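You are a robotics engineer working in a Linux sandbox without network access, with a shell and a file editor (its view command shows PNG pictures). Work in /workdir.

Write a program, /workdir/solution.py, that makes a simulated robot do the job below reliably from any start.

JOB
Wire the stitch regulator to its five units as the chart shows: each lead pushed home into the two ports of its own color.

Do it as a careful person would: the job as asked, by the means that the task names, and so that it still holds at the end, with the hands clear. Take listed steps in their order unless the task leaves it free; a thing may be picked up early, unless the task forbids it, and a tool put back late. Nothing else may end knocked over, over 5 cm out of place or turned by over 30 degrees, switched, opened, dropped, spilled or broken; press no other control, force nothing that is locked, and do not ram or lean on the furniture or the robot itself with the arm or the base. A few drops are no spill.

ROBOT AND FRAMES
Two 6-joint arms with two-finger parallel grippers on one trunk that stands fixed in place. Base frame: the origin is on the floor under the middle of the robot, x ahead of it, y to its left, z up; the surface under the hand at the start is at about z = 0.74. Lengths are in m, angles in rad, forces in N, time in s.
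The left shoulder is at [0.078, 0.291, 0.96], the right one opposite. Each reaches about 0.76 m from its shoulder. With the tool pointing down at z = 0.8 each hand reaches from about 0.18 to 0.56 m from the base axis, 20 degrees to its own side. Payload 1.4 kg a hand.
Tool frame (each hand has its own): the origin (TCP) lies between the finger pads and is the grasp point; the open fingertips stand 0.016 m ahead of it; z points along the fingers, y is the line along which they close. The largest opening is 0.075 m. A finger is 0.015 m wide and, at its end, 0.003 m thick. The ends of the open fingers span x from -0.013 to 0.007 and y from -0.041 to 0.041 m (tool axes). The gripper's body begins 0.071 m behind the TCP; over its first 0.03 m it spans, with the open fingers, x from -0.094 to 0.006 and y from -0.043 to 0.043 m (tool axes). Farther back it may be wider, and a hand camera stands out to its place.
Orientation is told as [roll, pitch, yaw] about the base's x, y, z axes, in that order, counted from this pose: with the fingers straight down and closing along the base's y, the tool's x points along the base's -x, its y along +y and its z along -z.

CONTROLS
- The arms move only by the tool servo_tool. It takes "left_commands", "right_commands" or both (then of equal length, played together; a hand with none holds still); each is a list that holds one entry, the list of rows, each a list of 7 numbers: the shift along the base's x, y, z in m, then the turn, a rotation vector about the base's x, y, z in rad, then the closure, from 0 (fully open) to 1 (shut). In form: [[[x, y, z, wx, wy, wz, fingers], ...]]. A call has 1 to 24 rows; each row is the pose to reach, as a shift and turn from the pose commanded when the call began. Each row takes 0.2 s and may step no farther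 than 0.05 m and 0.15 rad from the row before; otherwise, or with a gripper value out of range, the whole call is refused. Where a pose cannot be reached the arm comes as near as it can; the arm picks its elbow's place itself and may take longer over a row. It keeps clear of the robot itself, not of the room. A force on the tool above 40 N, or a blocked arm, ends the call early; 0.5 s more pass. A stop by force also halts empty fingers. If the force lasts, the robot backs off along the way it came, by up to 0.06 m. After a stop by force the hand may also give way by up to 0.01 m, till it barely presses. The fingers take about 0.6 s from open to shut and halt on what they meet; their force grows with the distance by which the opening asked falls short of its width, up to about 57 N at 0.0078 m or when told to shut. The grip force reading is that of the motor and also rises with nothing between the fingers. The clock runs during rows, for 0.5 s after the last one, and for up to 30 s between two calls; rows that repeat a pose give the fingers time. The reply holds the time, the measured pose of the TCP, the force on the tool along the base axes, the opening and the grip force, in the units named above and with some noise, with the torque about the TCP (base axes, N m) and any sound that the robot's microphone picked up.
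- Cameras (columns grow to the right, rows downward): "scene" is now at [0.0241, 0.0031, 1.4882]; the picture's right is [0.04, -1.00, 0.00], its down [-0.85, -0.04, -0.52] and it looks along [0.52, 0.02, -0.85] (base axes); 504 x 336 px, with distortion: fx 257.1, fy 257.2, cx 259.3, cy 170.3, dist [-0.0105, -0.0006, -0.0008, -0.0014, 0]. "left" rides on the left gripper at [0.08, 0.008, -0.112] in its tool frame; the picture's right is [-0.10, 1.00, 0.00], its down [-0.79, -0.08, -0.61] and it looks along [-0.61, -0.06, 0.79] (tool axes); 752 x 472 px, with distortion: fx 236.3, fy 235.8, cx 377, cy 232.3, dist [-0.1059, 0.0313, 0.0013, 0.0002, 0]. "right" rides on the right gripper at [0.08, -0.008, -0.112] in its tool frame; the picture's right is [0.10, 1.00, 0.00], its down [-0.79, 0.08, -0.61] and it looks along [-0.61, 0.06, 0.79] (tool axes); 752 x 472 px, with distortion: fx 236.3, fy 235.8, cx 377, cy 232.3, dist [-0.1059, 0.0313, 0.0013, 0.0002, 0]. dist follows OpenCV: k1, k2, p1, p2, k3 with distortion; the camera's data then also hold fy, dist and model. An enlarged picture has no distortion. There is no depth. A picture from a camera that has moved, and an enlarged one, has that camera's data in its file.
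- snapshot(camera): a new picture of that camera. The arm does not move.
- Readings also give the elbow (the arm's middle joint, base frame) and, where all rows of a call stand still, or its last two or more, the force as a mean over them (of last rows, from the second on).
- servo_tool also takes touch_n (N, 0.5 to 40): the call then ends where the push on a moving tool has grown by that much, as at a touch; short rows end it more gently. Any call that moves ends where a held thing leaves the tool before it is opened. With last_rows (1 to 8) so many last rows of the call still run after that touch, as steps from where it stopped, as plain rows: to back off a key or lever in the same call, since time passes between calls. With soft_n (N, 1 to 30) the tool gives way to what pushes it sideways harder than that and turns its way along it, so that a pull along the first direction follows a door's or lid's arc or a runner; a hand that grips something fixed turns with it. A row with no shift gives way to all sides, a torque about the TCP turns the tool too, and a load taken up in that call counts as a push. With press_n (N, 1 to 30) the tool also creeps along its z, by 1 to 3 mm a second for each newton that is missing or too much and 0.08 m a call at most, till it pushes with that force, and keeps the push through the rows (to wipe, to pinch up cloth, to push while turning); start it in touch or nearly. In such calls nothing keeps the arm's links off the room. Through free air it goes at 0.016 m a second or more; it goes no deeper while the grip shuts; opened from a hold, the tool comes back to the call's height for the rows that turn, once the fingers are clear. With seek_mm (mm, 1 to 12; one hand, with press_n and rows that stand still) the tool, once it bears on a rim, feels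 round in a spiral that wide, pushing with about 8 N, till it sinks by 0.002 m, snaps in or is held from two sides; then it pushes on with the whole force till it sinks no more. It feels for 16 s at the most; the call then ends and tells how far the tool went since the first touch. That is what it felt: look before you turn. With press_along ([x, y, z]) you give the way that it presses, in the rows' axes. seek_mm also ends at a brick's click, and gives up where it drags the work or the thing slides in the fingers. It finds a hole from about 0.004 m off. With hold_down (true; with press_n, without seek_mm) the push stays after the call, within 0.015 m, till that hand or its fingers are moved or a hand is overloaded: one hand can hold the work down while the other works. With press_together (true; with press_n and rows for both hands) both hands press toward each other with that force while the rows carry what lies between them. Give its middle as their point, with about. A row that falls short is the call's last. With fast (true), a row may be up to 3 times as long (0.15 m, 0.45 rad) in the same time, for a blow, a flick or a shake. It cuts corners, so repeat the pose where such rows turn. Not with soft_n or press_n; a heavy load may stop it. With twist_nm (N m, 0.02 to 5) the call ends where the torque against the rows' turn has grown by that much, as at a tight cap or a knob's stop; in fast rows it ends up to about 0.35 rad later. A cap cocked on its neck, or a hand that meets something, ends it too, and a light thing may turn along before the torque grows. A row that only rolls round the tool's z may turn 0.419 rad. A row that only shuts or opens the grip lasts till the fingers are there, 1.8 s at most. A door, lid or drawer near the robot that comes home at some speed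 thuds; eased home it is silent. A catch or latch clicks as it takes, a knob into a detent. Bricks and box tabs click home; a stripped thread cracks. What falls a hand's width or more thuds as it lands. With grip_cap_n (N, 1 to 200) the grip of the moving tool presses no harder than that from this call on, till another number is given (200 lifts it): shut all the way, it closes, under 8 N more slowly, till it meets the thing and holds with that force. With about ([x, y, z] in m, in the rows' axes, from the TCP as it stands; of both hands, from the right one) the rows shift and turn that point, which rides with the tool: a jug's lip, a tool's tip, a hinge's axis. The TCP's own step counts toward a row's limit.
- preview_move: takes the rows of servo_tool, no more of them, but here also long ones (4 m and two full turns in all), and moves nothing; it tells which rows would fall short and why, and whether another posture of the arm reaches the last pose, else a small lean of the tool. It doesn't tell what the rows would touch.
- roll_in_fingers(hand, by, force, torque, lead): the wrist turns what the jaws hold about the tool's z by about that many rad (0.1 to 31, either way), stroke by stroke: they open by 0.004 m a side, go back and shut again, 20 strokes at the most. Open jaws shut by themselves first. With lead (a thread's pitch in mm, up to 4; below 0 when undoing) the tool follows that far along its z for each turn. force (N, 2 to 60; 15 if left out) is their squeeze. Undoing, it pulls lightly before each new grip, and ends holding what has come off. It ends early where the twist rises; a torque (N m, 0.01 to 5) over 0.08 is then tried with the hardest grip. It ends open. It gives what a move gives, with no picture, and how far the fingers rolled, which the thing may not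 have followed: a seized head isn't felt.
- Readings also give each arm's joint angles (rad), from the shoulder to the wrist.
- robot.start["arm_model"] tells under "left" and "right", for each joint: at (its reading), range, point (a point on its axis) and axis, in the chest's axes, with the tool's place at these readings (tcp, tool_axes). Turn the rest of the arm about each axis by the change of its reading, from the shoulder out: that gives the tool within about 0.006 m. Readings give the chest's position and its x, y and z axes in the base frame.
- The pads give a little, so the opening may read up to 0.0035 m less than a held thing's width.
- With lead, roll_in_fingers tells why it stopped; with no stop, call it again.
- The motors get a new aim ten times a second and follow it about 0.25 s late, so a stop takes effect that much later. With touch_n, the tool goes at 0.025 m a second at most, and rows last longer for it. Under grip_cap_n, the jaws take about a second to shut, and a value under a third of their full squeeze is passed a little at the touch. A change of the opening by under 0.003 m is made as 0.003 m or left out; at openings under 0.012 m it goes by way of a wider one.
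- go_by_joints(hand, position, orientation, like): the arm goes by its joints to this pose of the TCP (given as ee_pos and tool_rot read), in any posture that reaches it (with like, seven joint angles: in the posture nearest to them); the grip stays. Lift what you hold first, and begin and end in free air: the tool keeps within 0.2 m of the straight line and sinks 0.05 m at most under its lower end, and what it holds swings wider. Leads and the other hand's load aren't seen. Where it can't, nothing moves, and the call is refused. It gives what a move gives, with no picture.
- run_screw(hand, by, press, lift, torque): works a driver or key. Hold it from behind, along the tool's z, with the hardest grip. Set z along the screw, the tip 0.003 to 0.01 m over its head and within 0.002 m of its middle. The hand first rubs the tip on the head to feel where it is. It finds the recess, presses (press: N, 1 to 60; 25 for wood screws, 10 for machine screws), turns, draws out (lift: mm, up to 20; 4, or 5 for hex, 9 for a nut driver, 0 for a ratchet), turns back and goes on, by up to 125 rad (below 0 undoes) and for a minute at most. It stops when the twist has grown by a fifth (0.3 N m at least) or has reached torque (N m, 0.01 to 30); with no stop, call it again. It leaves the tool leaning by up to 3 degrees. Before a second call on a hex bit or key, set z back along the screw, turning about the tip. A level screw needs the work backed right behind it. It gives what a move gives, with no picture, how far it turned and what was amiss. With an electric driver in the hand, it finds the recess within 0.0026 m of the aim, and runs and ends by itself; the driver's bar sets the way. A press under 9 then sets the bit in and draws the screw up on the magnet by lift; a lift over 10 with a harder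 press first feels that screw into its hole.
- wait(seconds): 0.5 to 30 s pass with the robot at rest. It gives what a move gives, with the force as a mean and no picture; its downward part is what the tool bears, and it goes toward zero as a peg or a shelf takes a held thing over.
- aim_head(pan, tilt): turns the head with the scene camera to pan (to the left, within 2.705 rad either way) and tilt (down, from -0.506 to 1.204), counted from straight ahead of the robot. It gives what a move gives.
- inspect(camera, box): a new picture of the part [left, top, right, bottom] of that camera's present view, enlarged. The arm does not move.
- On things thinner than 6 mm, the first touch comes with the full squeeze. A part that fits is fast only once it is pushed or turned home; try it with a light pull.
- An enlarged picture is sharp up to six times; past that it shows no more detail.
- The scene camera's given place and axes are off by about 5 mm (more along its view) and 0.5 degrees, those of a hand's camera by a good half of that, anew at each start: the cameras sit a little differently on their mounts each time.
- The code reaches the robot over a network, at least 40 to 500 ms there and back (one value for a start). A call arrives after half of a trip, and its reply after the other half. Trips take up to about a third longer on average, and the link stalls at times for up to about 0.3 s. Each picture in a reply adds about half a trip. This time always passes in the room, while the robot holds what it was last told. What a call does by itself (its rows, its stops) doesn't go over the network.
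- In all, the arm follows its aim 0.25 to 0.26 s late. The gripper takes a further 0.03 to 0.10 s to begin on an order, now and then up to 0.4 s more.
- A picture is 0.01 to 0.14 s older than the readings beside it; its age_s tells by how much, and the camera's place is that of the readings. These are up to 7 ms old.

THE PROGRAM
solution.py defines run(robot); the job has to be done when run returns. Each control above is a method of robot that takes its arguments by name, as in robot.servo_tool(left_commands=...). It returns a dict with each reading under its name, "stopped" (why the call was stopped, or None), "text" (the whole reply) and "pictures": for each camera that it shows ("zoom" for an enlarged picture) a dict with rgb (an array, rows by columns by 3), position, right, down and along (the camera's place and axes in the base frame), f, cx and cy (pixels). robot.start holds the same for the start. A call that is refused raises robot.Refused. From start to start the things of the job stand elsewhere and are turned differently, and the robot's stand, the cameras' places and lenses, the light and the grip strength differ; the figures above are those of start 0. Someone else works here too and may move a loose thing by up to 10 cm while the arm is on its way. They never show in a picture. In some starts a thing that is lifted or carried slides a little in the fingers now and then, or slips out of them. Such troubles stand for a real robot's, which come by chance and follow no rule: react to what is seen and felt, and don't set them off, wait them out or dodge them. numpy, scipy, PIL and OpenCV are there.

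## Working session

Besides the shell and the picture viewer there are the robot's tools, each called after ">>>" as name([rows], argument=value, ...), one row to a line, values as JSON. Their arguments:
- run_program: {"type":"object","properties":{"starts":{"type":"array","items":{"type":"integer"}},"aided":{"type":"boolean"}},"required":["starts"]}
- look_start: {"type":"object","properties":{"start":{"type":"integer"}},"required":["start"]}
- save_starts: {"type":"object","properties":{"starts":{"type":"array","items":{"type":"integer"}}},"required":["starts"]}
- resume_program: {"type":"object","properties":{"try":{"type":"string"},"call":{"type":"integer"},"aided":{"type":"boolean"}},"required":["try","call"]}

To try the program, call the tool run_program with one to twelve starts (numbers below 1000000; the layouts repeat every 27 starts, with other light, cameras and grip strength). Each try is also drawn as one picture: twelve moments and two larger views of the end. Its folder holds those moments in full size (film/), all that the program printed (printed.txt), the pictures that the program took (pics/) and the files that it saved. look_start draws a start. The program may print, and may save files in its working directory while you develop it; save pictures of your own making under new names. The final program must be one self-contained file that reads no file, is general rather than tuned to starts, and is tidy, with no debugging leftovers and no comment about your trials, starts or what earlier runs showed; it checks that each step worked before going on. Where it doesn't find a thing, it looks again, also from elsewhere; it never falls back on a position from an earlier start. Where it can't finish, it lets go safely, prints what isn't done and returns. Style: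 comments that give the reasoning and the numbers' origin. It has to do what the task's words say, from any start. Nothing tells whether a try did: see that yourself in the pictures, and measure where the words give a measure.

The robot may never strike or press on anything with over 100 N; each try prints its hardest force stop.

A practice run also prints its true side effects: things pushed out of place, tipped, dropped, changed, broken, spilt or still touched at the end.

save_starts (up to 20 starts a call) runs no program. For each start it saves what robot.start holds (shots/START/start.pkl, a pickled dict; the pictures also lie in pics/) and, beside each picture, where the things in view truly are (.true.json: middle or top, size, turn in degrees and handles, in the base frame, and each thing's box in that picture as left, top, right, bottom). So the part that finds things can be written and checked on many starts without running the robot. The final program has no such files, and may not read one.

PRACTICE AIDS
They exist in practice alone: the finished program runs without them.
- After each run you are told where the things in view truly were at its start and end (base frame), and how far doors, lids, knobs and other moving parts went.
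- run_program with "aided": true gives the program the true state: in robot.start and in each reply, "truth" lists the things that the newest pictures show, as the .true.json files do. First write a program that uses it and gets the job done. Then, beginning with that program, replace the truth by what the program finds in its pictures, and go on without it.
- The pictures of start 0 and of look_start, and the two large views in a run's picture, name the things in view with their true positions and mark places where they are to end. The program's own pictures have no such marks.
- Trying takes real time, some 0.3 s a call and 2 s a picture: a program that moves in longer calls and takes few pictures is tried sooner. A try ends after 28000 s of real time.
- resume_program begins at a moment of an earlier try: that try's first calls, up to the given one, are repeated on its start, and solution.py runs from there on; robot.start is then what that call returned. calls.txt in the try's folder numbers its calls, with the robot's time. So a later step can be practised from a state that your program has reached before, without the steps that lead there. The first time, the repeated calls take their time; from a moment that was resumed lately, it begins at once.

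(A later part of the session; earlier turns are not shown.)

```bash
cd /workdir; cat src/k_run.py; cat exp/dbg.py
```

```text
# ---------------------------------------------------------------------------
# The job
# ---------------------------------------------------------------------------
STEPS = 70                                  # a smooth run takes about 25
HEAD_POSES = [(0, 0.95), (0, 0.85), (0.12, 1.05), (-0.12, 1.0)]     # pan, tilt


class Job:
    def __init__(self, robot):
        self.robot, self.head = robot, Head(robot)
        self.hands = [Hand(robot, name, robot.start["arm_model"][name]) for name in ("left", "right")]
        self.space = self.layout = None
        self.near = []                      # plugs as a hand's camera has seen them since the last change

    def clear_view(self):
        for hand in self.hands:
            with suppress(Setback):
                hand.follow(hand.path(park_pose(hand)) or hand.swing(park_pose(hand), hand.q))

    def find_row(self):
        for pan, tilt in HEAD_POSES:
            self.robot.aim_head(pan=pan, tilt=tilt)
            row = self.head.find_row()
            if row:
                return row
        raise Setback("the row of ports was not found")

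    def survey(self, look):
        """Looks the table over and returns the loose plugs by colour. Later looks are taken with the head
        turned otherwise, and accept fainter plugs."""
        if look:
            pan, tilt = HEAD_POSES[look % len(HEAD_POSES)]
            self.robot.aim_head(pan=pan, tilt=tilt)
            self.head.look()
        layout = self.layout = Layout(self.head, self.space, least=1.1 - 0.08 * look)
        loose = {}
        for colour in COLOURS:
            plugs = layout.plugs[colour]
            # A plug has been pulled out if its port shows none and one too many lies clearly on the table.
            for number in self.space.filled & set(ports_of(colour)):
                if layout.seated[number][1] < 0.4 and sum(score > 1.5 for score, _ in plugs) > len(self.space.empty(colour)):
                    self.space.filled.discard(number)
                    self.space.snapped.discard(number)
            loose[colour] = [next((seen for seen in self.near[::-1] if np.linalg.norm(seen.p - plug.p) < 0.008
                                   and abs(wrap(seen.heading() - plug.heading())) < 0.3), plug)
                             for _, plug in plugs[:len(self.space.empty(colour))]]
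        note_layout(self.space.row, layout, loose)  #DBG
        return loose

    def choose(self, planner):
        """The next step, or None if all is done or nothing more can be done."""
        for look in range(5):
            loose = self.survey(look)
            step = planner.pushing(self.layout) or planner.next_step(self.layout, loose)
            if step or len(self.space.filled) == len(PORTS):
                return step
        return None

    def work(self):
        self.clear_view()
        self.space = Space(self.find_row())
        note("row", fmt(self.space.row))  #DBG
        preset(self)  #DBG
        workers = {hand: Worker(hand, self.space) for hand in self.hands}
        planner = Planner(self.hands, self.space)
        for _ in range(STEPS):
            step = self.choose(planner)
            if step is None:
                return
            note_step(self.space.row, step, locals())  #DBG
            worker = workers[step.hand]
            planner.tried.append(step)
            try:
                worker.do(step)
                self.near = []
            except Setback as setback:
                note("SETBACK", setback)  #DBG
                planner.failures[step.colour] += 1
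                self.near += [worker.seen] if worker.seen else []
            finally:
                worker.withdraw()
        self.survey(0)

    def undone(self):
        """What is left to do, in words."""
        if self.layout is None:
            return ["no lead is plugged in"]
        short = self.layout.not_home(self.space)
        return [f"the {colour} lead is not home in {'the regulator' if abs(along) < 0.12 else 'its unit'}"
                for number, (colour, along) in enumerate(PORTS) if number not in self.space.filled or number in short]


def run(robot):
    job = Job(robot)
    try:
        job.work()
    except (Setback, robot.Refused) as reason:
        print("Stopped:", reason)
    undone = job.undone()
    print("Not done: " + "; ".join(undone) + "." if undone else "All ten plugs are home.")


import pickle, time
np.set_printoptions(precision=4,suppress=True,linewidth=200)
STEPS=40
FILLED=[]
def preset(job): job.space.filled|=set(FILLED); job.space.snapped|=set(FILLED)
class Spy:
    def __init__(s,r): s.r=r; s.start=r.start; s.Refused=r.Refused; s.n=0; s.log=[]; s.truth=r.start.get('truth',[]); s.np=0; s.clock=0; s.moves=[]; s.pics=[]
    def __getattr__(s,name):
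        def f(**k):
            r=getattr(s.r,name)(**k); s.n+=1; s.clock=r.get('clock',s.clock)
            s.log.append((s.n,name,k,{a:b for a,b in r.items() if a!='pictures'}))
            if r.get('truth'): s.truth=r['truth']
            ex=[l for l in r['text'].split('\n') if l.strip() and not l.startswith(('left_','right_','chest','head','clock','left joints','right joints','stops so far','heard','stopped in'))]
            if name not in('snapshot','inspect') and (r['stopped'] or ex): note('  !',name,r['stopped'],ex)
            return r
        return f
SPY=None; OUT=None
def note(*a):
    line=f"{SPY.n} "+' '.join(str(x) for x in a)
    OUT.write(line+'\n'); OUT.flush()
    if 'SETBACK' in line or 'ERROR' in line: print(line[:150])
def fmt(P): return f"{(P.p*1e3).round(1)} {np.degrees(Rotation.from_matrix(P.R).as_euler('xyz')).round(1)}"
def f2(P): return f"({P.p[0]*1e3:.0f},{P.p[1]*1e3:.0f} {np.degrees(P.heading())%360:.0f})"
def d6(d): return f"{(d[:3]*1e3).round(1)} {np.degrees(d[3:]).round(1)}"
def truth_of(p,colour):
    T=[t for t in SPY.truth if t['name']==colour+' plug']
    return min(T,key=lambda t:np.linalg.norm(p-t['centre'])) if T else None
def off_truth(fit,colour):
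    t=fit and truth_of(fit.p,colour)
    return f"err {((fit.p-t['centre'])*1e3).round()} {np.degrees(wrap(fit.heading()-np.radians(t['yaw']+90))):.0f}" if t else ''
def tip_truth(colour,port):
    t=truth_of(port.p,colour)
    return f"true {((port.inv()(t['centre'])+X*(BODY[0]+TIPS[colour][0]))*1e3).round()} {t['yaw']} {t['tilt']}" if t else ''
def note_tip(tag,w): note('  '+tag,fmt(w.port.inv()@w.hand.tool@w.tip()),w.hand.force,w.hand.heard,tip_truth(w.colour,w.port))
def trace(hand,start,path,way): SPY.moves.append((SPY.n,hand.name,start,np.array(path),way,hand.q,hand.lead.copy()))
def note_layout(row,layout,loose):
    note('LAYOUT t=%.0f'%SPY.clock,' '.join(c[:3]+':'+''.join(f2(row.inv()@p)+'%.1f'%s for s,p in layout.plugs[c][:len(loose[c])+1]) for c in COLOURS if layout.plugs[c]),' '.join(o[:3]+'>'+u[:3] for o,u,p in layout.crossings))
    if layout.seated: note('SEATED',' '.join(f"{n}:{p*1e3:.1f}/{s:.1f}" for n,(p,s) in sorted(layout.seated.items())))
def note_step(row,s,L):
    note('STEP %.1f'%s.cost,s.hand.name,s.colour,f2(row.inv()@s.plug),'B' if s.backward else 'A',round(np.degrees(s.pitch)),'->','' if s.spot is None else f2(row.inv()@s.spot),'' if s.port is None else s.port)
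_look=Hand.look
def look(self,*a,**k):
    v=_look(self,*a,**k); SPY.pics.append((SPY.n,self.name,v.pose.p,v.pose.R,self.tool.p,self.tool.R,v.balance)); return v
Hand.look=look
_hlook=Head.look
def hlook(self,*a,**k):
    v=_hlook(self,*a,**k); SPY.pics.append((SPY.n,'head',v.pose.p,v.pose.R,None,None,v.balance)); return v
Head.look=hlook
_run=run
def run(robot):
    global SPY,OUT
    SPY=Spy(robot); OUT=open('notes.txt','w')
    try: _run(SPY)
    except Exception:
        import traceback; note('ERROR',traceback.format_exc()); print(traceback.format_exc()[-600:])
    finally: pickle.dump((SPY.log,SPY.pics,SPY.moves),open('log.pkl','wb')); OUT.close(); print('calls',SPY.n,'clock',SPY.clock)
```

```bash
cd /workdir; cat src/a_geo.py src/e_hand.py src/f_room.py
```

```text
import itertools
from collections import Counter, namedtuple
from contextlib import suppress

import cv2
import numpy as np
from scipy.linalg import block_diag
from scipy.ndimage import gaussian_filter1d, map_coordinates
from scipy.spatial.distance import cdist
from scipy.spatial.transform import Rotation

# ---------------------------------------------------------------------------
# The things of the job, in metres, as measured in enlarged pictures.
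# ---------------------------------------------------------------------------
TABLE = 0.74
# The units stand fixed in one row. Each port: its colour and its place along the row,
# counted to the left from the regulator's middle port.
PORTS = [("black", 0.335), ("yellow", 0.255), ("green", 0.178),
         ("black", 0.100), ("yellow", 0.050), ("green", 0.0), ("blue", -0.050), ("red", -0.100),
         ("blue", -0.205), ("red", -0.315)]
PORT_Z = TABLE + 0.042
PLATE = np.array([0.01505, 0.01355])        # half width and height of a port's plate, inside its white frame
COLOURS = ["black", "yellow", "green", "blue", "red"]

X, Y, Z = np.eye(3)
DOWN = np.diag([-1.0, 1.0, -1.0])           # the tool's axes at roll = pitch = yaw = 0


def turn(vector):
    return cv2.Rodrigues(np.asarray(vector, float))[0]


def turn_of(matrix):
    return Rotation.from_matrix(matrix).as_rotvec()


def unit(vector):
    return vector / np.linalg.norm(vector, axis=-1, keepdims=True)


def wrap(angle):
    return (angle + np.pi) % (2 * np.pi) - np.pi


class Pose:
    """A place p and axes R (as columns). Small changes are 6 numbers: a shift and a turn about p."""

    def __init__(self, p, R):
        self.p, self.R = np.array(p, float), np.array(R, float)

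    def __matmul__(self, other):
        return Pose(self.p + self.R @ other.p, self.R @ other.R)

    def __call__(self, points):
        return np.asarray(points) @ self.R.T + self.p

    def __sub__(self, other):
        return np.r_[self.p - other.p, turn_of(self.R @ other.R.T)]

    def __add__(self, change):
        return Pose(self.p + change[:3], turn(change[3:]) @ self.R)

    def shifted(self, shift):
        return Pose(self.p + shift, self.R)

    def inv(self):
        return Pose(-self.R.T @ self.p, self.R.T)

    def heading(self):
        return np.arctan2(self.R[1, 0], self.R[0, 0])


def level(p, heading):
    return Pose(p, turn(Z * heading))



def aim(p, yaw, pitch):
    """A tool pose: turned by yaw about the vertical, with the fingers leaning forward by pitch."""
    return Pose(p, turn(Z * yaw) @ turn(-Y * pitch) @ DOWN)

# ---------------------------------------------------------------------------
# An arm with its hand and camera
# ---------------------------------------------------------------------------
JOINTS = [0, 1, 3, 4, 5, 6]                 # the readings' third joint is a dummy
# A moving joint trails its command by this much (rad), its friction over its stiffness.
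FRICTION = np.array([0.004, 0.0112, 0.0092, 0.0075, 0.009, 0.006])


class Setback(Exception):
    """A step did not work out; the text says how."""


class Hand:
    """All poses that go in and out are true ones, in the frame of the table and the row of ports. The
    difference to the readings (joint offsets, sag, the stand) is learnt from each picture of the row."""

    def __init__(self, robot, name, model):
        self.robot, self.name, self.side = robot, name, 1 if name == "left" else -1
        chest = np.array(robot.start["chest position"])
        self.home_q = np.array(model["at"])[JOINTS]
        self.limits = np.array(model["range"])[JOINTS]
        self.points = np.array(model["point"])[JOINTS] + chest
        self.axes = unit(np.array(model["axis"])[JOINTS])
        u, _, v = np.linalg.svd(np.array(model["tool_axes"]).T)
        self.home = Pose(model["tcp"] + chest, u @ v)
        self.told_mount = Pose([0.08, 0.0078 * self.side, -0.1116],
                               turn([-0.4962, -0.5471, 1.6016] if self.side > 0 else [-0.5327, -0.4841, 1.4156]))
        self.mount, self.camera = self.told_mount, Camera(robot, name)
        # Errors: 6 joint offsets, the give of 4 joints under the arm's weight (rad per N m), the stand's shift.
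        self.errors = np.r_[np.zeros(6), 0.001, 0.005, 0.005, 0.005, np.zeros(3)]
        self.doubt = np.diag(np.r_[0.02, 0.015, 0.02, 0.03, 0.03, 0.04, 0.001, 0.003, 0.01, 0.015, 0.010, 0.008, 0.003] ** 2)
        self.rest = self.sighted = np.zeros(6)
        self.pull = np.zeros(6)             # what a cable's pull adds to the lag of the soft wrist joints
        self.opening = OPENING
        self.update(robot.start)
        self.command = self.reading
        self.heard = ""

    # --- kinematics ---
    def chain(self, q):
        """The tool's pose at joint angles q, and each joint's point and axis."""
        R, shift, points, axes = np.eye(3), np.zeros(3), [], []
        for point, axis, angle in zip(self.points, self.axes, q - self.home_q):
            points.append(R @ point + shift)
            axes.append(R @ axis)
            R = R @ turn(axis * angle)
            shift = points[-1] - R @ point
        return Pose(shift, R) @ self.home, np.array(points), np.array(axes)

    def jacobian(self, q, at=None):
        tool, points, axes = self.chain(q)
        return np.vstack([np.cross(axes, (tool.p if at is None else at) - points).T, axes.T])

    def invert(self, tool, q):
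        """Joint angles near q for a pose in the arm's own frame (limits aside), and how far they miss it."""
        scale = np.array([1, 1, 1, 0.2, 0.2, 0.2])
        for _ in range(30):
            now, points, axes = self.chain(q)
            miss = (tool - now) * scale
            if np.linalg.norm(miss) < 2e-5:
                break
            J = np.vstack([np.cross(axes, now.p - points).T, 0.2 * axes.T])
            step = J.T @ np.linalg.solve(J @ J.T + 1e-5 * np.eye(6), miss)
            q = q + step * min(1, 0.5 / np.abs(step).max())
            q[2] = max(q[2], 0.2)               # keeps the elbow on its side of the stretched arm
        return q, np.linalg.norm(miss)

    def error_terms(self, q):
        """How each of the first ten errors shows in the joint angles at q. The masses are rough."""
        tool, points, axes = self.chain(q)
        masses = [(1.2, points[1:3].mean(0)), (1.0, points[2:4].mean(0)), (0.45, points[4]), (0.4, points[5]),
                  (0.8, tool([-0.035, 0, -0.11]))]
        loads = [sum(9.81 * m * np.cross(Z, at - points[j]) @ axes[j] for m, at in masses[max(j - 1, 0):])
                 for j in range(6)]
        return np.hstack([np.eye(6), np.diag(loads)[:, 1:5]])

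    def offsets(self, q):
        """True joint angles less the readings. What the model left over at the last sighting counts nearby."""
        return self.error_terms(q) @ self.errors[:10] + self.rest * np.exp(-np.sum((q - self.sighted) ** 2) / 0.5)

    def true_at(self, q):
        return self.chain(q + self.offsets(q))[0].shifted(self.errors[10:])

    def joints_for(self, tool, q=None):
        """The joint readings at which the tool truly has this pose, or None if it is out of reach."""
        if q is None:
            # Start from a middle posture that faces the spot, with the wrist rolled the short way.
            facing = np.arctan2(*(tool.p - self.points[0])[1::-1])
            roll = wrap(np.arctan2(-tool.R[0, 1], tool.R[1, 1]) - facing)
            q = np.array([-self.side * facing, 0.6, 1.7, 0.4, 1.57, self.side * roll])
        q, miss = self.invert(tool.shifted(-self.errors[10:]), q)
        return q - self.offsets(q - self.offsets(q)) if miss < 1e-4 else None

    def room(self, q):
        """How far (rad) the posture is from the nearest joint limit or the stretched elbow."""
        return -1 if q is None else min((q - self.limits[:, 0]).min(), (self.limits[:, 1] - q).min(), q[2] - 0.45)

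    # --- state ---
    def update(self, reply):
        self.reading = Pose(reply[self.name + "_ee_pos"],
                            Rotation.from_euler("xyz", reply[self.name + "_tool_rot"]).as_matrix() @ DOWN)
        self.q = self.invert(self.reading, np.array(reply[self.name + "_joint angles"])[JOINTS])[0]
        self.force = np.array(reply[self.name + "_contact_force"])
        self.width = reply[self.name + "_gripper_width"]

    @property
    def tool(self):
        return self.true_at(self.q)

    @property
    def lag(self):
        return self.invert(self.command, self.q)[0] - self.q

    def look(self, at=None, zoom=1):
        """A new picture, whole or enlarged round a point; its pose is the best guess of the true one."""
        view = self.camera.whole() if zoom == 1 else self.camera.enlarged(self.tool @ self.mount, at, zoom)
        self.reading = view.told @ self.told_mount.inv()
        self.q = self.invert(self.reading, self.q)[0]
        view.pose = self.tool @ self.mount
        return view

    def sight_row(self, view, row):
        """Fits the row in a picture of this hand, sets the picture's pose and learns from it (a Kalman step).
        Returns the count of fitting points at each port, or None."""
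        J = np.hstack([self.jacobian(self.q, view.pose.p) @ self.error_terms(self.q), np.eye(6)[:, :3]])
        unsteady = np.diag(np.r_[[0.0015] * 3, [0.005] * 3] ** 2)     # what the errors' model leaves over
        spread = J @ self.doubt @ J.T + unsteady
        unsure = np.trace(spread[3:, 3:]) > 0.02 ** 2
        fit = fit_row(view, row, spread) if np.abs(self.q - self.sighted).max() < 0.1 else None
        fit = fit or fit_row(view, row, 4 * spread, 0.045 if unsure else 0.015)
        if fit is None:
            return None
        change, information, fits = fit
        view.pose = view.pose + change
        self.rest = np.zeros(6)
        if np.abs(self.q - self.sighted).max() > 0.1:       # nearer by, the picture tells nothing new of the model
            gain = self.doubt @ J.T @ np.linalg.inv(spread)
            self.errors = self.errors + gain @ (view.pose - self.tool @ self.mount)
            left = np.linalg.inv(np.linalg.inv(spread) + information)
            self.doubt = self.doubt - gain @ (spread - left) @ gain.T
        self.sighted = self.q
        self.rest = np.linalg.solve(self.jacobian(self.q, view.pose.p), view.pose - self.tool @ self.mount)
        return fits

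    # --- motion ---
    def send(self, aims, fast=False):
        """Plays aims (joint angles as commanded), a row each, or more where the step is longer than a row
        may be. Returns why it stopped, or None."""
        closure = float(np.clip(1 - self.opening / OPENING, 0, 1))
        poses, last = [], self.command
        for aim in aims:
            pose = self.chain(aim)[0]
            step = pose - last
            count = int(max(np.linalg.norm(step[:3]) / 0.048, np.linalg.norm(step[3:]) / 0.145) / (3 if fast else 1)) + 1
            poses += [last + step * (n + 1) / count for n in range(count)]
            last = pose
        self.heard = ""
        while poses:
            # A call takes 24 rows; none of them may turn by half a circle from its start.
            count = 24 if all(np.linalg.norm((pose - self.command)[3:]) < 3 for pose in poses[:24]) else 20
            rows = [[*map(float, pose - self.command), closure] for pose in poses[:count]]
            try:
                reply = self.robot.servo_tool(**{self.name + "_commands": [rows]}, fast=fast)
            except self.robot.Refused as refusal:
                return f"refused: {refusal}"
            self.update(reply)
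            self.heard += str(reply.get("heard") or "")
            self.command, poses = poses[:count][-1], poses[count:]
            if reply["stopped"] or "out of reach" in reply["text"]:
                self.reset_command()
                return reply["stopped"] or "out of reach"
        return None

    def follow(self, path, touching=False):
        """Moves through joint readings, easing into the last. Each joint is led by the lag of its friction,
        on the side it moves to. What the wrist misses in free air is made up for in the next move."""
        before = path[-2] if len(path) > 1 else self.q
        path = path[:-1] + [before + t * (path[-1] - before) for t in (0.65, 0.92, 1)]
        lag, last, aims = self.pull + np.clip(self.lag - self.pull, -FRICTION, FRICTION), self.q, []
        for q in path:
            moves = np.abs(q - last) > 0.0006
            lag, last = np.where(moves, self.pull + np.sign(q - last) * FRICTION, lag), np.where(moves, q, last)
            aims.append(q + lag)
        why = self.send(aims)
        if why:
            raise Setback(why)
        if not touching:
            self.pull[3:] = np.clip(self.pull + 0.7 * (path[-1] - self.q), -0.02, 0.02)[3:]

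    def path(self, *goals, step=0.04, start=None):
        """Joint readings along straight lines through the goals, or None if part of it is out of reach."""
        path, q = [], self.q if start is None else start
        for goal in goals:
            now, end = self.true_at(q), self.joints_for(goal)
            if self.room(end) < -0.1:
                return None
            if path and np.linalg.norm(goal - now) < 0.001:
                continue
            # The turn about the vertical goes the way that the wrist's roll allows, even if it is the long way.
            spin = self.side * ((end[5] - end[0]) - (q[5] - q[0]))
            spin += wrap(np.arctan2(-goal.R[0, 1], goal.R[1, 1]) - np.arctan2(-now.R[0, 1], now.R[1, 1]) - spin)
            tilt = turn_of(turn(-Z * spin) @ goal.R @ now.R.T)
            count = int(max(np.linalg.norm(goal.p - now.p) / step, np.hypot(spin, np.linalg.norm(tilt)) / 0.125)) + 1
            for t in np.arange(1, count + 1) / count:
                q = self.joints_for(Pose(now.p + t * (goal.p - now.p), turn(Z * spin * t) @ turn(tilt * t) @ now.R), q)
                if q is None or (q < self.limits[:, 0] + 0.01).any() or (q > self.limits[:, 1] - 0.01).any():
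                    return None
                path.append(q)
        return path

    def swing(self, goal, start):
        """Joint readings that go evenly from start to those of the goal, or None if that is out of reach."""
        end = self.joints_for(goal)
        return list(np.linspace(start, end, int(np.abs(end - start).max() / 0.09) + 2)[1:]) if self.room(end) > 0 else None

    def move(self, *goals, step=0.04, touching=False):
        path = self.path(*goals, step=step)
        if path is None:
            raise Setback("out of reach")
        self.follow(path, touching)

    def grip(self, opening):
        self.opening = opening
        return self.send([self.q + self.lag] * 2)

    def reset_command(self):
        """Rows count from the commanded pose, which a stop of either arm leaves unknown. Naming a pose
        outright mends that."""
        pose = self.command = self.reading
        angles = Rotation.from_matrix(pose.R @ DOWN).as_euler("xyz")
        with suppress(self.robot.Refused):
            self.update(self.robot.go_by_joints(hand=self.name, position=pose.p.tolist(), orientation=angles.tolist(),
                                                like=np.insert(self.q, 2, 0).tolist()))

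# ---------------------------------------------------------------------------
# The head's camera: where the row stands, and where the plugs lie
# ---------------------------------------------------------------------------
def search_row(view):
    """The row's rough pose: the level one, facing the robot, that puts most colour onto its plates."""
    xs, ys, headings = np.meshgrid(np.arange(0.42, 0.68, 0.004), np.arange(-0.3, 0.3, 0.004), np.radians(np.arange(-12, 13, 1.5)))
    score = 0
    for colour, along in PORTS:
        if colour != "black":
            image = cv2.GaussianBlur(view.map(colour), (0, 0), 1.5)
            spots = np.stack([xs - along * np.sin(headings), ys + along * np.cos(headings), 0 * xs + PORT_Z], -1)
            score = score + np.minimum(sample(image, view.project(spots)), 0.7)
    best = np.unravel_index(score.argmax(), score.shape)
    return level([xs[best], ys[best], PORT_Z], headings[best]) if score[best] > 2.0 else None


class Head:
    """The scene camera. Its own small error of pose is learnt together with the row's pose."""

    def __init__(self, robot):
        self.camera, self.error = Camera(robot, "scene"), np.zeros(6)

    def look(self, at=None, zoom=1):
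        view = self.camera.whole() if zoom == 1 else self.camera.enlarged(self.camera.lens.told + self.error, at, zoom)
        view.pose = view.told + self.error
        return view

    def find_row(self):
        row = search_row(self.look())
        if row is None:
            return None
        views = [self.look(row([0, along, 0]), 4) for along in (0.13, -0.14)]
        sights = [(view, *plate_spots(view, row, 0.015)) for view in views]
        if min(len(points) for _, points, _ in sights) < 3:
            return None

        def moved(x):
            return level(row.p + np.r_[x[6:8], 0], row.heading() + x[8])

        def misses(x):
            return np.concatenate([(view.project(moved(x)(row.inv()(points)), view.told + x[:6]) - spots).ravel()
                                   for view, points, spots in sights])

        # The camera is specified to about 5 mm and half a degree.
        x, _, error = solve(misses, 1.0, information_of([0.005] * 3, [0.009] * 3, 0.05, 0.05, 0.2), steps=10)
        self.error = x[:6]
        return moved(x) if np.median(np.abs(error)) < 1.5 else None
```

```bash
cd /workdir; cat src/g_space.py src/h_layout.py src/i_plan.py
```

```text
# ---------------------------------------------------------------------------
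# Room for the hands
# ---------------------------------------------------------------------------
# What stands on and round the table, as boxes (low and high corner) in the row's frame.
FIXTURES = np.array([
    [[0.0, -0.355, -1], [1, 0.375, 0.036]],         # the units
    [[0.010, 0.150, -1], [1, 0.285, 0.078]],        # the encoders' wheels
    [[0.008, -0.262, -1], [1, -0.148, 0.105]],      # the screen
    [[0.080, -0.30, -1], [1, 0.40, 0.40]],          # the chart
    [[-1, -1, -1], [1, -0.535, 1]],                 # the wall on the right
    [[-0.12, 0.51, -1], [1, 1, 0.08]],              # the cone of thread
    [[-0.30, 0.58, -1], [1, 1, 0.35]]])             # the sewing machine
# The robot's own pedestal and shoulders, base frame, with the margin that its controller keeps.
OWN_BODY = np.array([[[-1, -1, 0], [0.160, 1, 0.885]], [[-1, -1, 0], [0.125, 1, 1.0]]])
TABLE_EDGE = -0.28                                  # the table's front edge, row frame
GRASP_OPENING = 0.036
FINGER_ENDS = np.array([[0.0053, 0, 0.0148], [-0.006, 0, 0.0166]])     # the two corners of a finger's end
# A plug is pushed in with the fingers leaning by this much, port by port: with less, their sloping backs meet
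# the unit's upper edge before the plug is home (the screen is the highest); with more, the camera meets the
# table where the plug is picked up.
PLUGGING_PITCH = np.radians([35] * 8 + [38, 35])


def hand_balls():
    """The hand as balls (x, y, z, radius) in the tool's frame: the edges of the fingers, then body and camera."""
    edges = [((0.0053, 0.022, 0.0148), (0.006, 0.035, -0.071)), ((-0.006, 0.022, 0.0166), (-0.094, 0.035, -0.064))]
    fingers = [np.linspace(a, b, 12) * [1, side, 1] for a, b in edges for side in (1, -1)]
    body = itertools.product((-0.094, -0.044, 0.006), (-0.05, 0, 0.05), (-0.071, -0.101))
    return np.vstack([np.c_[np.vstack(fingers), np.zeros(48)], [(*point, 0.002) for point in body],
                      [0.08, 0, -0.112, 0.032], [0.04, 0, -0.125, 0.02], [-0.044, 0, -0.14, 0.04]])


HAND_BALLS = hand_balls()


def grasp_pose(plug, backward, pitch):
    """The tool's pose on a plug that lies on the table. Forward, the tip points away from the hand's camera
    and the body's front stays free, as needed for plugging in. Backward, it can only be turned and moved.
    The fingers end 4 mm over the plug's underside, which is a cable's thickness."""
    R = aim(np.zeros(3), np.pi * backward, pitch).R
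    ends = FINGER_ENDS @ R.T
    corner = X * (0.004 if backward else -0.010) + Z * (0.004 - BODY[2] + ends[0, 2] - ends[:, 2].min())
    tool = plug @ Pose(corner - ends[0], R)
    lowest = min(tool(FINGER_ENDS + Y * side * GRASP_OPENING / 2)[:, 2].min() for side in (1, -1))
    return tool.shifted(Z * max(TABLE + 0.002 - lowest, 0))


def park_pose(hand):
    """High and to the side, where the arm hides nothing of the table from the head."""
    return aim([0.29, 0.30 * hand.side, 1.09], 0, np.radians(30))


def ports_of(colour):
    return [number for number, port in enumerate(PORTS) if port[0] == colour]


def gap(points, radii, boxes):
    """The least distance between balls and boxes."""
    outside = np.maximum(boxes[:, 0] - points[:, None], points[:, None] - boxes[:, 1])
    return (np.linalg.norm(np.maximum(outside, 0), axis=2) + np.minimum(outside.max(2), 0) - radii[:, None]).min()


class Space:
    def __init__(self, row):
        self.row = row
        self.filled = set()                         # numbers of the ports that have their plug
        self.snapped = set()                        # and of those where it was heard to snap in

    def empty(self, colour):
        return [number for number in ports_of(colour) if number not in self.filled]

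    def port(self, number):
        return self.row @ level([0, PORTS[number][1], 0], 0)

    def home(self, number):
        """The pose of a plug that is home: its body rests against the plate."""
        return self.port(number) @ level([-BODY[0], 0, 0], 0)

    def clearance(self, hand, q):
        tool, joints, _ = hand.chain(q + hand.offsets(q))
        points = np.vstack([tool(HAND_BALLS[:, :3]), joints[3:5], np.linspace(joints[2], joints[3], 4)[:3]])
        points = self.row.inv()(points + hand.errors[10:])
        radii = np.r_[HAND_BALLS[:, 3], [0.05] * 5]
        plugs = [[[-0.04, PORTS[n][1] - 0.009, -0.008], [0, PORTS[n][1] + 0.009, 0.008]] for n in self.filled]
        other = self.row.inv()([0.24, -0.30 * hand.side, 1.2]) + np.array([[-0.13, -0.06, -0.13], [0.13, 0.06, 0.2]])
        over_table = (points[:, 2] + PORT_Z - TABLE - radii)[48:]       # the fingers are meant to come near it
        return min(gap(points, radii, np.array([*FIXTURES, *plugs, other])), over_table.min(),
                   gap(hand.chain(q)[0](HAND_BALLS[48:, :3]), HAND_BALLS[48:, 3], OWN_BODY))

    def allows(self, hand, tool, margin):
        """Whether the hand can take this pose and the one 35 mm above it, with a margin (1: ample, 0: none)."""
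        q = None
        for pose in (tool, tool.shifted(Z * 0.035)):
            q = hand.joints_for(pose, q)
            if hand.room(q) < 0.025 + 0.07 * margin or self.clearance(hand, q) < 0.001 + 0.006 * margin:
                return False
        return True

    def ways(self, hand, goal, height, start):
        """Paths up to a height, across and down to the goal: the plainest first, then higher ones, ones that
        keep farther from the row, one that rises last and one that swings by the joints."""
        now = hand.true_at(start)
        for higher, back in ((0, 0), (0, 0.05), (0.04, 0), (0.04, 0.05), (0.09, 0), (0.09, 0.06)):
            a, b = [pose.shifted(Z * max(height + higher - pose.p[2], 0)) for pose in (now, goal)]
            limit = max(a.p[0], b.p[0]) - back
            yield hand.path(a, *[pose.shifted(X * min(limit - pose.p[0], 0)) for pose in (a, b)], b, goal, start=start)
        a, b = [pose.shifted(Z * max(height - pose.p[2], 0)) for pose in (now, goal)]
        if b.p[2] > a.p[2] + 0.05:
            yield hand.path(a, b.shifted(Z * (a.p[2] - b.p[2])), goal, start=start)
        up = hand.path(a, start=start) or [start]
        across = hand.swing(b, up[-1])
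        if across and min(hand.true_at(q).p[2] for q in across) > height - 0.02:
            down = hand.path(goal, start=across[-1])
            yield down and up + across + down

    def route(self, hand, goal, height, start=None):
        """The first of those paths that is free, or None."""
        start = hand.q if start is None else start
        least = min(0.004, self.clearance(hand, start) - 0.002)
        return next((path for path in self.ways(hand, goal, height, start)
                     if path and all(self.clearance(hand, q) > least for q in path[:-1])), None)

    def way_out(self, hand):
        """A path to the parking place: a free one, else the one with the most room."""
        goal, height = park_pose(hand), PORT_Z + 0.08
        paths = (path for path in self.ways(hand, goal, height, hand.q) if path)
        return self.route(hand, goal, height) or max(paths, key=lambda path: min(self.clearance(hand, q) for q in path),
                                                     default=hand.swing(goal, hand.q))


class Layout:
    """What the head sees: the loose plugs, best first, where each lead covers the table and where it lies
    under another one, and how far the plugs in the ports are from home."""
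    STEP = 0.001

    def __init__(self, head, space, zoom=3.4, least=1.1):
        row = space.row
        xs = row.p[0] + np.arange(TABLE_EDGE - 0.02, -0.004, self.STEP)
        ys = row.p[1] + np.arange(-0.54, 0.54, self.STEP)
        self.corner = np.array([xs[0], ys[0]])
        self.cover = {colour: np.zeros((len(ys), len(xs)), "f4") for colour in COLOURS}
        light = np.zeros((len(ys), len(xs)), "f4")
        self.seated = {}
        found = {colour: [] for colour in COLOURS}
        for along in (0.33, 0.0, -0.33):
            view = head.look(row([-0.13, along * 0.96, -0.04]), zoom)
            low, high = row([TABLE_EDGE, along - 0.18, 0])[:2], row([-0.01, along + 0.18, 0])[:2]
            for number in space.filled:
                if abs(PORTS[number][1] - along) < 0.165:
                    self.seated[number] = self.standing_out(view, space, number)
            light = np.maximum(light, np.multiply(*view.warp(view.rgb.max(2), plane(xs, ys, TABLE + 0.004))))
            for colour in COLOURS:
                cover, seen = from_above(view, colour, xs, ys, TABLE + 0.004, dark=0.52)
                self.cover[colour] = np.maximum(self.cover[colour], cover * seen)
                for score, plug in find_plugs(view, colour, low, high, 0.00125)[:4]:
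                    plug, share = fit_plug(view, plug, colour, [0.003, 0.003, 0.0005, 0.005, 0.005, 0.12], (0.003, 0.002))
                    plugged = [view.project(space.home(n).p) for n in space.filled if PORTS[n][0] == colour]
                    if (row.inv()(plug.p)[0] < -0.018 and score + share > least
                            and all(np.linalg.norm(view.project(plug.p) - spot) > 0.024 * view.f[0] for spot in plugged)):
                        found[colour].append((score + share, plug))
        self.plugs = {}
        for colour, plugs in found.items():
            plugs.sort(key=lambda item: -item[0])
            self.plugs[colour] = [(score, plug) for n, (score, plug) in enumerate(plugs)
                                  if all(np.linalg.norm(plug.p - other.p) > 0.016 for _, other in plugs[:n])]
        # Blur tints the black cable where it crosses a coloured one; it is still much darker.
        for colour in COLOURS[1:]:
            has = self.cover[colour] > 0.5
            dark = has & (light < 0.55 * np.median(light[has] if has.any() else 0))
            self.cover[colour][dark], self.cover["black"][dark] = 0, 1
        self.crossings = [crossing for colour in COLOURS for crossing in self.gaps(colour)]

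    @staticmethod
    def standing_out(view, space, number):
        """How far a port's plug is from home, by the outline of its rear, and the share of that which fits."""
        colour = PORTS[number][0]
        fits = [fit_plug(view, space.home(number) @ level([-short, 0, 0], 0), colour, [0.003, 0.001, 0.0002, 0.002, 0.002, 0.002],
                         hidden=lambda points, _: points[:, 0] > 0.005) for short in np.arange(0, TIPS[colour][0], 0.005)]
        plug, share = max([(fits[0][0], fits[0][1] + 0.1)] + fits[1:], key=lambda item: item[1])
        return -space.home(number).inv()(plug.p)[0], share

    def not_home(self, space):
        """The filled ports whose plug is seen to stand out, or was neither heard to snap in nor seen home.
        A plug that is home is seen within 2 mm of its place."""
        return [number for number, (short, share) in self.seated.items()
                if (short > 0.003 and share > 0.6) or (number not in space.snapped and (short > 0.0015 or share < 0.5))]

    def gaps(self, colour):
        """Where another lead lies on this one, which then shows in pieces: (upper lead, this lead, spot)."""
        count, labels, stats, _ = cv2.connectedComponentsWithStats((self.cover[colour] > 0.5).astype("u1"))
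        pieces = [np.argwhere(labels == n)[:, ::-1] for n in range(1, count) if np.hypot(*stats[n, 2:4]) * self.STEP > 0.024]
        for a, b in itertools.combinations(pieces, 2):
            apart = cdist(a, b)
            i, k = np.unravel_index(apart.argmin(), apart.shape)
            line = np.linspace(a[i], b[k], 9)[2:-2]
            cover, upper = max((sample(self.cover[other], line).mean(), other) for other in COLOURS if other != colour)
            if apart[i, k] * self.STEP < 0.026 and cover > 0.4:
                yield upper, colour, self.corner + self.STEP * line.mean(0)

    def pinned(self, colour, plug):
        """From 0 to about 1: how surely lifting this plug would drag another lead along."""
        return max((np.exp(-np.linalg.norm(spot - plug.p[:2]) / 0.08) for _, under, spot in self.crossings if under == colour), default=0)

    def clutter(self, colour, plug, length, width):
        """The share of a patch round a plug that other leads cover."""
        patch = np.array([[a, b, 0] for a in np.arange(-length, length, 0.003) for b in np.arange(-width, width, 0.003)])
        spots = (plug(patch)[:, :2] - self.corner) / self.STEP
        return sum(sample(cover, spots).mean() for other, cover in self.cover.items() if other != colour)


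# ---------------------------------------------------------------------------
# What to do next. The plugs lie with their tips toward the robot, and a wrist rolls only 120 degrees
# either way. So most plugs are first taken backward, laid down pointing sideways, and taken anew.
# ---------------------------------------------------------------------------
CABLE = 0.31                                # length of a cable between its plugs
CARRY = PORT_Z + 0.03                       # at this height a held plug passes over those that are in
# A grasp of a plug, and the port to push it into or the spot to lay it on. With both, it is set down on that
# spot on its way to the port and taken anew with the pitch for plugging in.
Step = namedtuple("Step", "cost hand colour plug backward pitch port spot")


def direction(start, end):
    return np.arctan2(*(end - start)[1::-1])


class Planner:
    def __init__(self, hands, space):
        self.hands, self.space = hands, space
        self.tried = []                     # the steps so far: a plug that still lies as it did asks for another way
        self.failures = Counter()           # by colour
        self.current = None                 # the colour in work
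        self.clearings = Counter()          # by colour: how many plugs were moved out of its way
        self.pushes = Counter()             # by port: how often its plug was pushed again
        # What it costs each hand to serve each port: an arm pushes best straight ahead.
        self.serves = {}
        for hand, n in itertools.product(hands, range(len(PORTS))):
            q = hand.joints_for(grasp_pose(space.home(n), False, PLUGGING_PITCH[n]))
            if hand.room(q) > 0.15 and abs(q[0]) < np.radians(48):
                self.serves[hand, n] = (q[0] / np.radians(35)) ** 2

    def under_lead(self, colour, point):
        """Whether a point lies where a lead will hang between its ports (half an ellipse), or so near
        that the fingers would not get by."""
        a, b = (PORTS[n][1] for n in ports_of(colour))
        depth = 0.43 * np.sqrt(CABLE ** 2 - (a - b) ** 2)
        x, y, _ = self.space.row.inv()(point)
        return np.hypot((y - (a + b) / 2) / (abs(a - b) / 2 + 0.045), min(x + 0.05, 0) / (depth + 0.015)) < 1

    def task(self, colour, plug, loose):
        """The plug's port, the turn that brings it there without a loop in the cable, and the point
        from which the cable leads to it."""
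        row, ports = self.space.row, ports_of(colour)
        empty = self.space.empty(colour)
        others = [other for other in loose if other is not plug]
        if len(empty) == 1:
            port, = empty
            first = self.space.port(sum(ports) - port)
            end, anchor = first([-0.04, 0, 0]), first([-0.08, 0, 0])
            to_left = port == ports[0]
        else:
            # Each plug turns away from the other, which gets the port that is nearer to it.
            other = others[0] if others else plug @ level([-0.2, 0, 0], np.pi)
            port = max(empty, key=lambda n: np.linalg.norm(self.space.port(n).p - other.p))
            end, anchor = other.p, other([-0.07, 0, 0])
            anchor = anchor - row.R[:, 0] * max(row.inv()(anchor)[0] + 0.03, 0)
            to_left = np.sin(direction(end, plug.p) - row.heading()) > 0
        chord = (direction(end, plug.p) - row.heading()) % (2 * np.pi)
        heading = chord + wrap(plug.heading() - row.heading() - chord)
        return port, (0 if to_left else 2 * np.pi) - heading, anchor

    def penalty(self, hand, plug, backward):
        return sum(1.5 if step.hand is hand and step.backward == backward else 0.5
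                   for step in self.tried if np.linalg.norm((step.plug - plug) * [1, 1, 1, 0, 0, 0.1]) < 0.022)

    def pluggings(self, colour, plug, port):
        """The grasps from which a hand can go on to the port, as steps, cheapest first. More upright
        fingers reach plugs that are turned 35 degrees farther, but have to take them anew on the way."""
        way = 3 * np.linalg.norm(self.space.port(port).p - plug.p)
        steps = [Step(self.serves[hand, port] + way + self.penalty(hand, plug, False) + 0.9 * (pitch < 0.5),
                      hand, colour, plug, False, pitch, port, None)
                 for hand in self.hands for pitch in (PLUGGING_PITCH[port], *np.radians([20, 3, -12, -25]))
                 if (hand, port) in self.serves and abs(wrap(plug.heading() - direction(hand.points[0], plug.p))) < 2.3]
        return (step for step in sorted(steps, key=lambda step: step.cost)
                if self.space.allows(step.hand, grasp_pose(plug, False, step.pitch), 1))

    def plugging(self, layout, colour, plug, port):
        """The cheapest step that ends with the plug in its port, or None."""
        row, end = self.space.row, self.space.port(port)([-0.10, 0, 0])
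        finished = [other for other in COLOURS if not self.space.empty(other)]
        spots = []
        for part, dx, dy, turned in itertools.product((0, 0.25, 0.5, 0.75, 1), (0, -0.03, 0.03), (0, -0.03, 0.03), (0.25, 0.5, 0.75, 1)):
            place = plug.p + part * (end - plug.p) + row.R @ [dx, dy, 0]
            spot = level([*place[:2], TABLE + BODY[2]], plug.heading() - turned * wrap(plug.heading() - row.heading()))
            if TABLE_EDGE + 0.045 < row.inv()(spot.p)[0] < -0.07:
                cost = 25 * layout.clutter(colour, spot, 0.036, 0.027) + sum(self.under_lead(lead, spot.p) for lead in finished)
                spots.append((cost + 0.2 * turned + 0.1 * abs(part - 0.25) + 4 * np.hypot(dx, dy), spot))
        spots.sort(key=lambda item: item[0])
        for step in self.pluggings(colour, plug, port):
            if step.pitch == PLUGGING_PITCH[port]:
                return step
            for cost, spot in spots:
                if all(self.space.allows(step.hand, grasp_pose(spot, False, pitch), 1) for pitch in (PLUGGING_PITCH[port], step.pitch)):
                    return step._replace(cost=step.cost + cost, spot=spot)
        return None

    def spots(self, layout, colour, plug, to_turn, anchor, avoid):
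        """Where the plug could be laid, as (cost, pose, turn left to do), cheapest first. The cable is
        springy: a plug stays as it is laid only if it points away from the anchor on a nearly taut cable."""
        row, sense = self.space.row, np.sign(to_turn)
        finished = [other for other in COLOURS if not self.space.empty(other)]
        spots = []
        for left, bend, reach in itertools.product(np.radians(np.arange(30, max(np.degrees(abs(to_turn)), 170), 15)),
                                                   np.radians([-20, 0, 15, 30, 45, 60]), (0.10, 0.14, 0.18, 0.22)):
            heading = row.heading() - sense * left
            place = level(anchor, heading - sense * bend)([reach, 0, 0])
            spot = level([*place[:2], TABLE + BODY[2]], heading)
            if not TABLE_EDGE + 0.045 < row.inv()(spot.p)[0] < -0.07 or avoid and self.under_lead(avoid, spot.p):
                continue
            cost = (bend / np.radians(55)) ** 2 + ((reach - 0.22) / 0.11) ** 2 + 0.4 * left
            cost += 25 * layout.clutter(colour, spot, 0.036, 0.027) + sum(self.under_lead(lead, spot.p) for lead in finished)
            spots.append((cost, spot, left))
        return sorted(spots, key=lambda item: item[0])

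    def laying(self, layout, colour, plug, loose, avoid=None):
        """The cheapest step that lays the plug better, and from under the lead to avoid; or None."""
        port, to_turn, anchor = self.task(colour, plug, loose)
        sense = np.sign(to_turn)
        for margin in (1, 0.3):
            grasps = [(self.penalty(hand, plug, backward) + 1 - margin, hand, backward, pitch)
                      for hand in self.hands for backward in (True, False) for pitch in np.radians([15, 3, 25, -12, 35, 42, -25])
                      if self.space.allows(hand, grasp_pose(plug, backward, pitch), margin)]
            if grasps:
                break
        best = None
        for cost, spot, left in self.spots(layout, colour, plug, to_turn, anchor, avoid) if grasps else []:
            if best and cost >= best.cost:
                break
            # It should be fit to be plugged in from there, though the cable swings it back by up to 33 degrees.
            following = [left + swing < 3 and
                         next(self.pluggings(colour, level(spot.p, spot.heading() - sense * swing), port), None)
                         for swing in np.radians([5, 20, 33])]
            if not any(following) and not avoid and left > abs(to_turn) - 0.9:
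                continue
            cost += np.mean([step.cost if step else 2.5 + left for step in following])
            for extra, hand, backward, pitch in sorted(grasps, key=lambda grasp: grasp[0]):
                if best and cost + extra >= best.cost:
                    break
                # The wrist has to roll the way that the plug is to turn.
                yaw = wrap(plug.heading() + np.pi * backward) + to_turn - sense * left
                goal = grasp_pose(spot, backward, pitch)
                if abs(yaw) < np.pi and self.space.allows(hand, goal, 1) and self.space.route(
                        hand, goal, CARRY, hand.joints_for(grasp_pose(plug, backward, pitch))):
                    best = Step(cost + extra, hand, colour, plug, backward, pitch, None, spot)
        return best and best._replace(cost=best.cost + 1.5)

    def step_for(self, layout, colour, loose):
        steps = []
        for plug in loose:
            port, to_turn, _ = self.task(colour, plug, loose)
            # A lead that has cost many steps is let go the other way round too, which leaves a loop in it.
            stubborn = sum(step.colour == colour for step in self.tried) > 9
            step = self.plugging(layout, colour, plug, port) if abs(to_turn) < np.pi or stubborn else None
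            if not step or step.cost > 2.5:
                steps.append(self.laying(layout, colour, plug, loose))
            steps.append(step)
        # Fingers that come down on another lead would catch it, and so would a plug that is lifted from under one.
        steps = [step._replace(cost=step.cost + 10 * layout.clutter(colour, step.plug, 0.018, 0.021)
                               + 4 * layout.pinned(colour, step.plug)) for step in steps if step]
        return min(steps, key=lambda step: step.cost, default=None)

    def pushing(self, layout):
        """The step for a plug that stands in its port but is not home, or None."""
        for number in sorted(layout.not_home(self.space), key=self.pushes.__getitem__):
            hands = sorted((hand for hand in self.hands if (hand, number) in self.serves), key=lambda hand: self.serves[hand, number])
            if hands and self.pushes[number] < 4:
                hand = hands[self.pushes[number] // 2 % len(hands)]
                self.pushes[number] += 1
                plug = self.space.home(number) @ level([-max(layout.seated[number][0], 0), 0, 0], 0)
                return Step(0, hand, PORTS[number][0], plug, False, PLUGGING_PITCH[number], number, None)
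        return None

    def next_step(self, layout, loose):
        """A lead that is begun is finished first, and one that lies on another before that one. Else the one
        that would bury the fewest plugs comes next, and those plugs are moved out beforehand."""
        def buried(colour):
            return [(other, plug) for other in COLOURS for plug in loose[other]
                    if other != colour and self.under_lead(colour, plug.p)]

        def rank(colour):
            begun = len(self.space.empty(colour)) == 1
            covered = [np.exp(-min(np.linalg.norm(spot - plug.p[:2]) for plug in loose[colour]) / 0.08)
                       for upper, lower, spot in layout.crossings if lower == colour and loose[upper]]
            return (self.failures[colour] // 3 - 4 * begun - 4 * (colour == self.current) + len(buried(colour))
                    + 2.5 * bool(covered) + 5 * max(covered, default=0), -max(plug.p[0] for plug in loose[colour]))

        for colour in sorted((colour for colour in COLOURS if loose[colour]), key=rank):
            step = self.step_for(layout, colour, loose[colour])
            if not step:
                continue
            self.current = colour
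            for other, plug in buried(colour) if self.clearings[colour] < 3 else []:
                clearing = layout.pinned(other, plug) < 0.4 and self.laying(layout, other, plug, loose[other], avoid=colour)
                if clearing:
                    self.clearings[colour] += 1
                    return clearing
            return step
        return None
```

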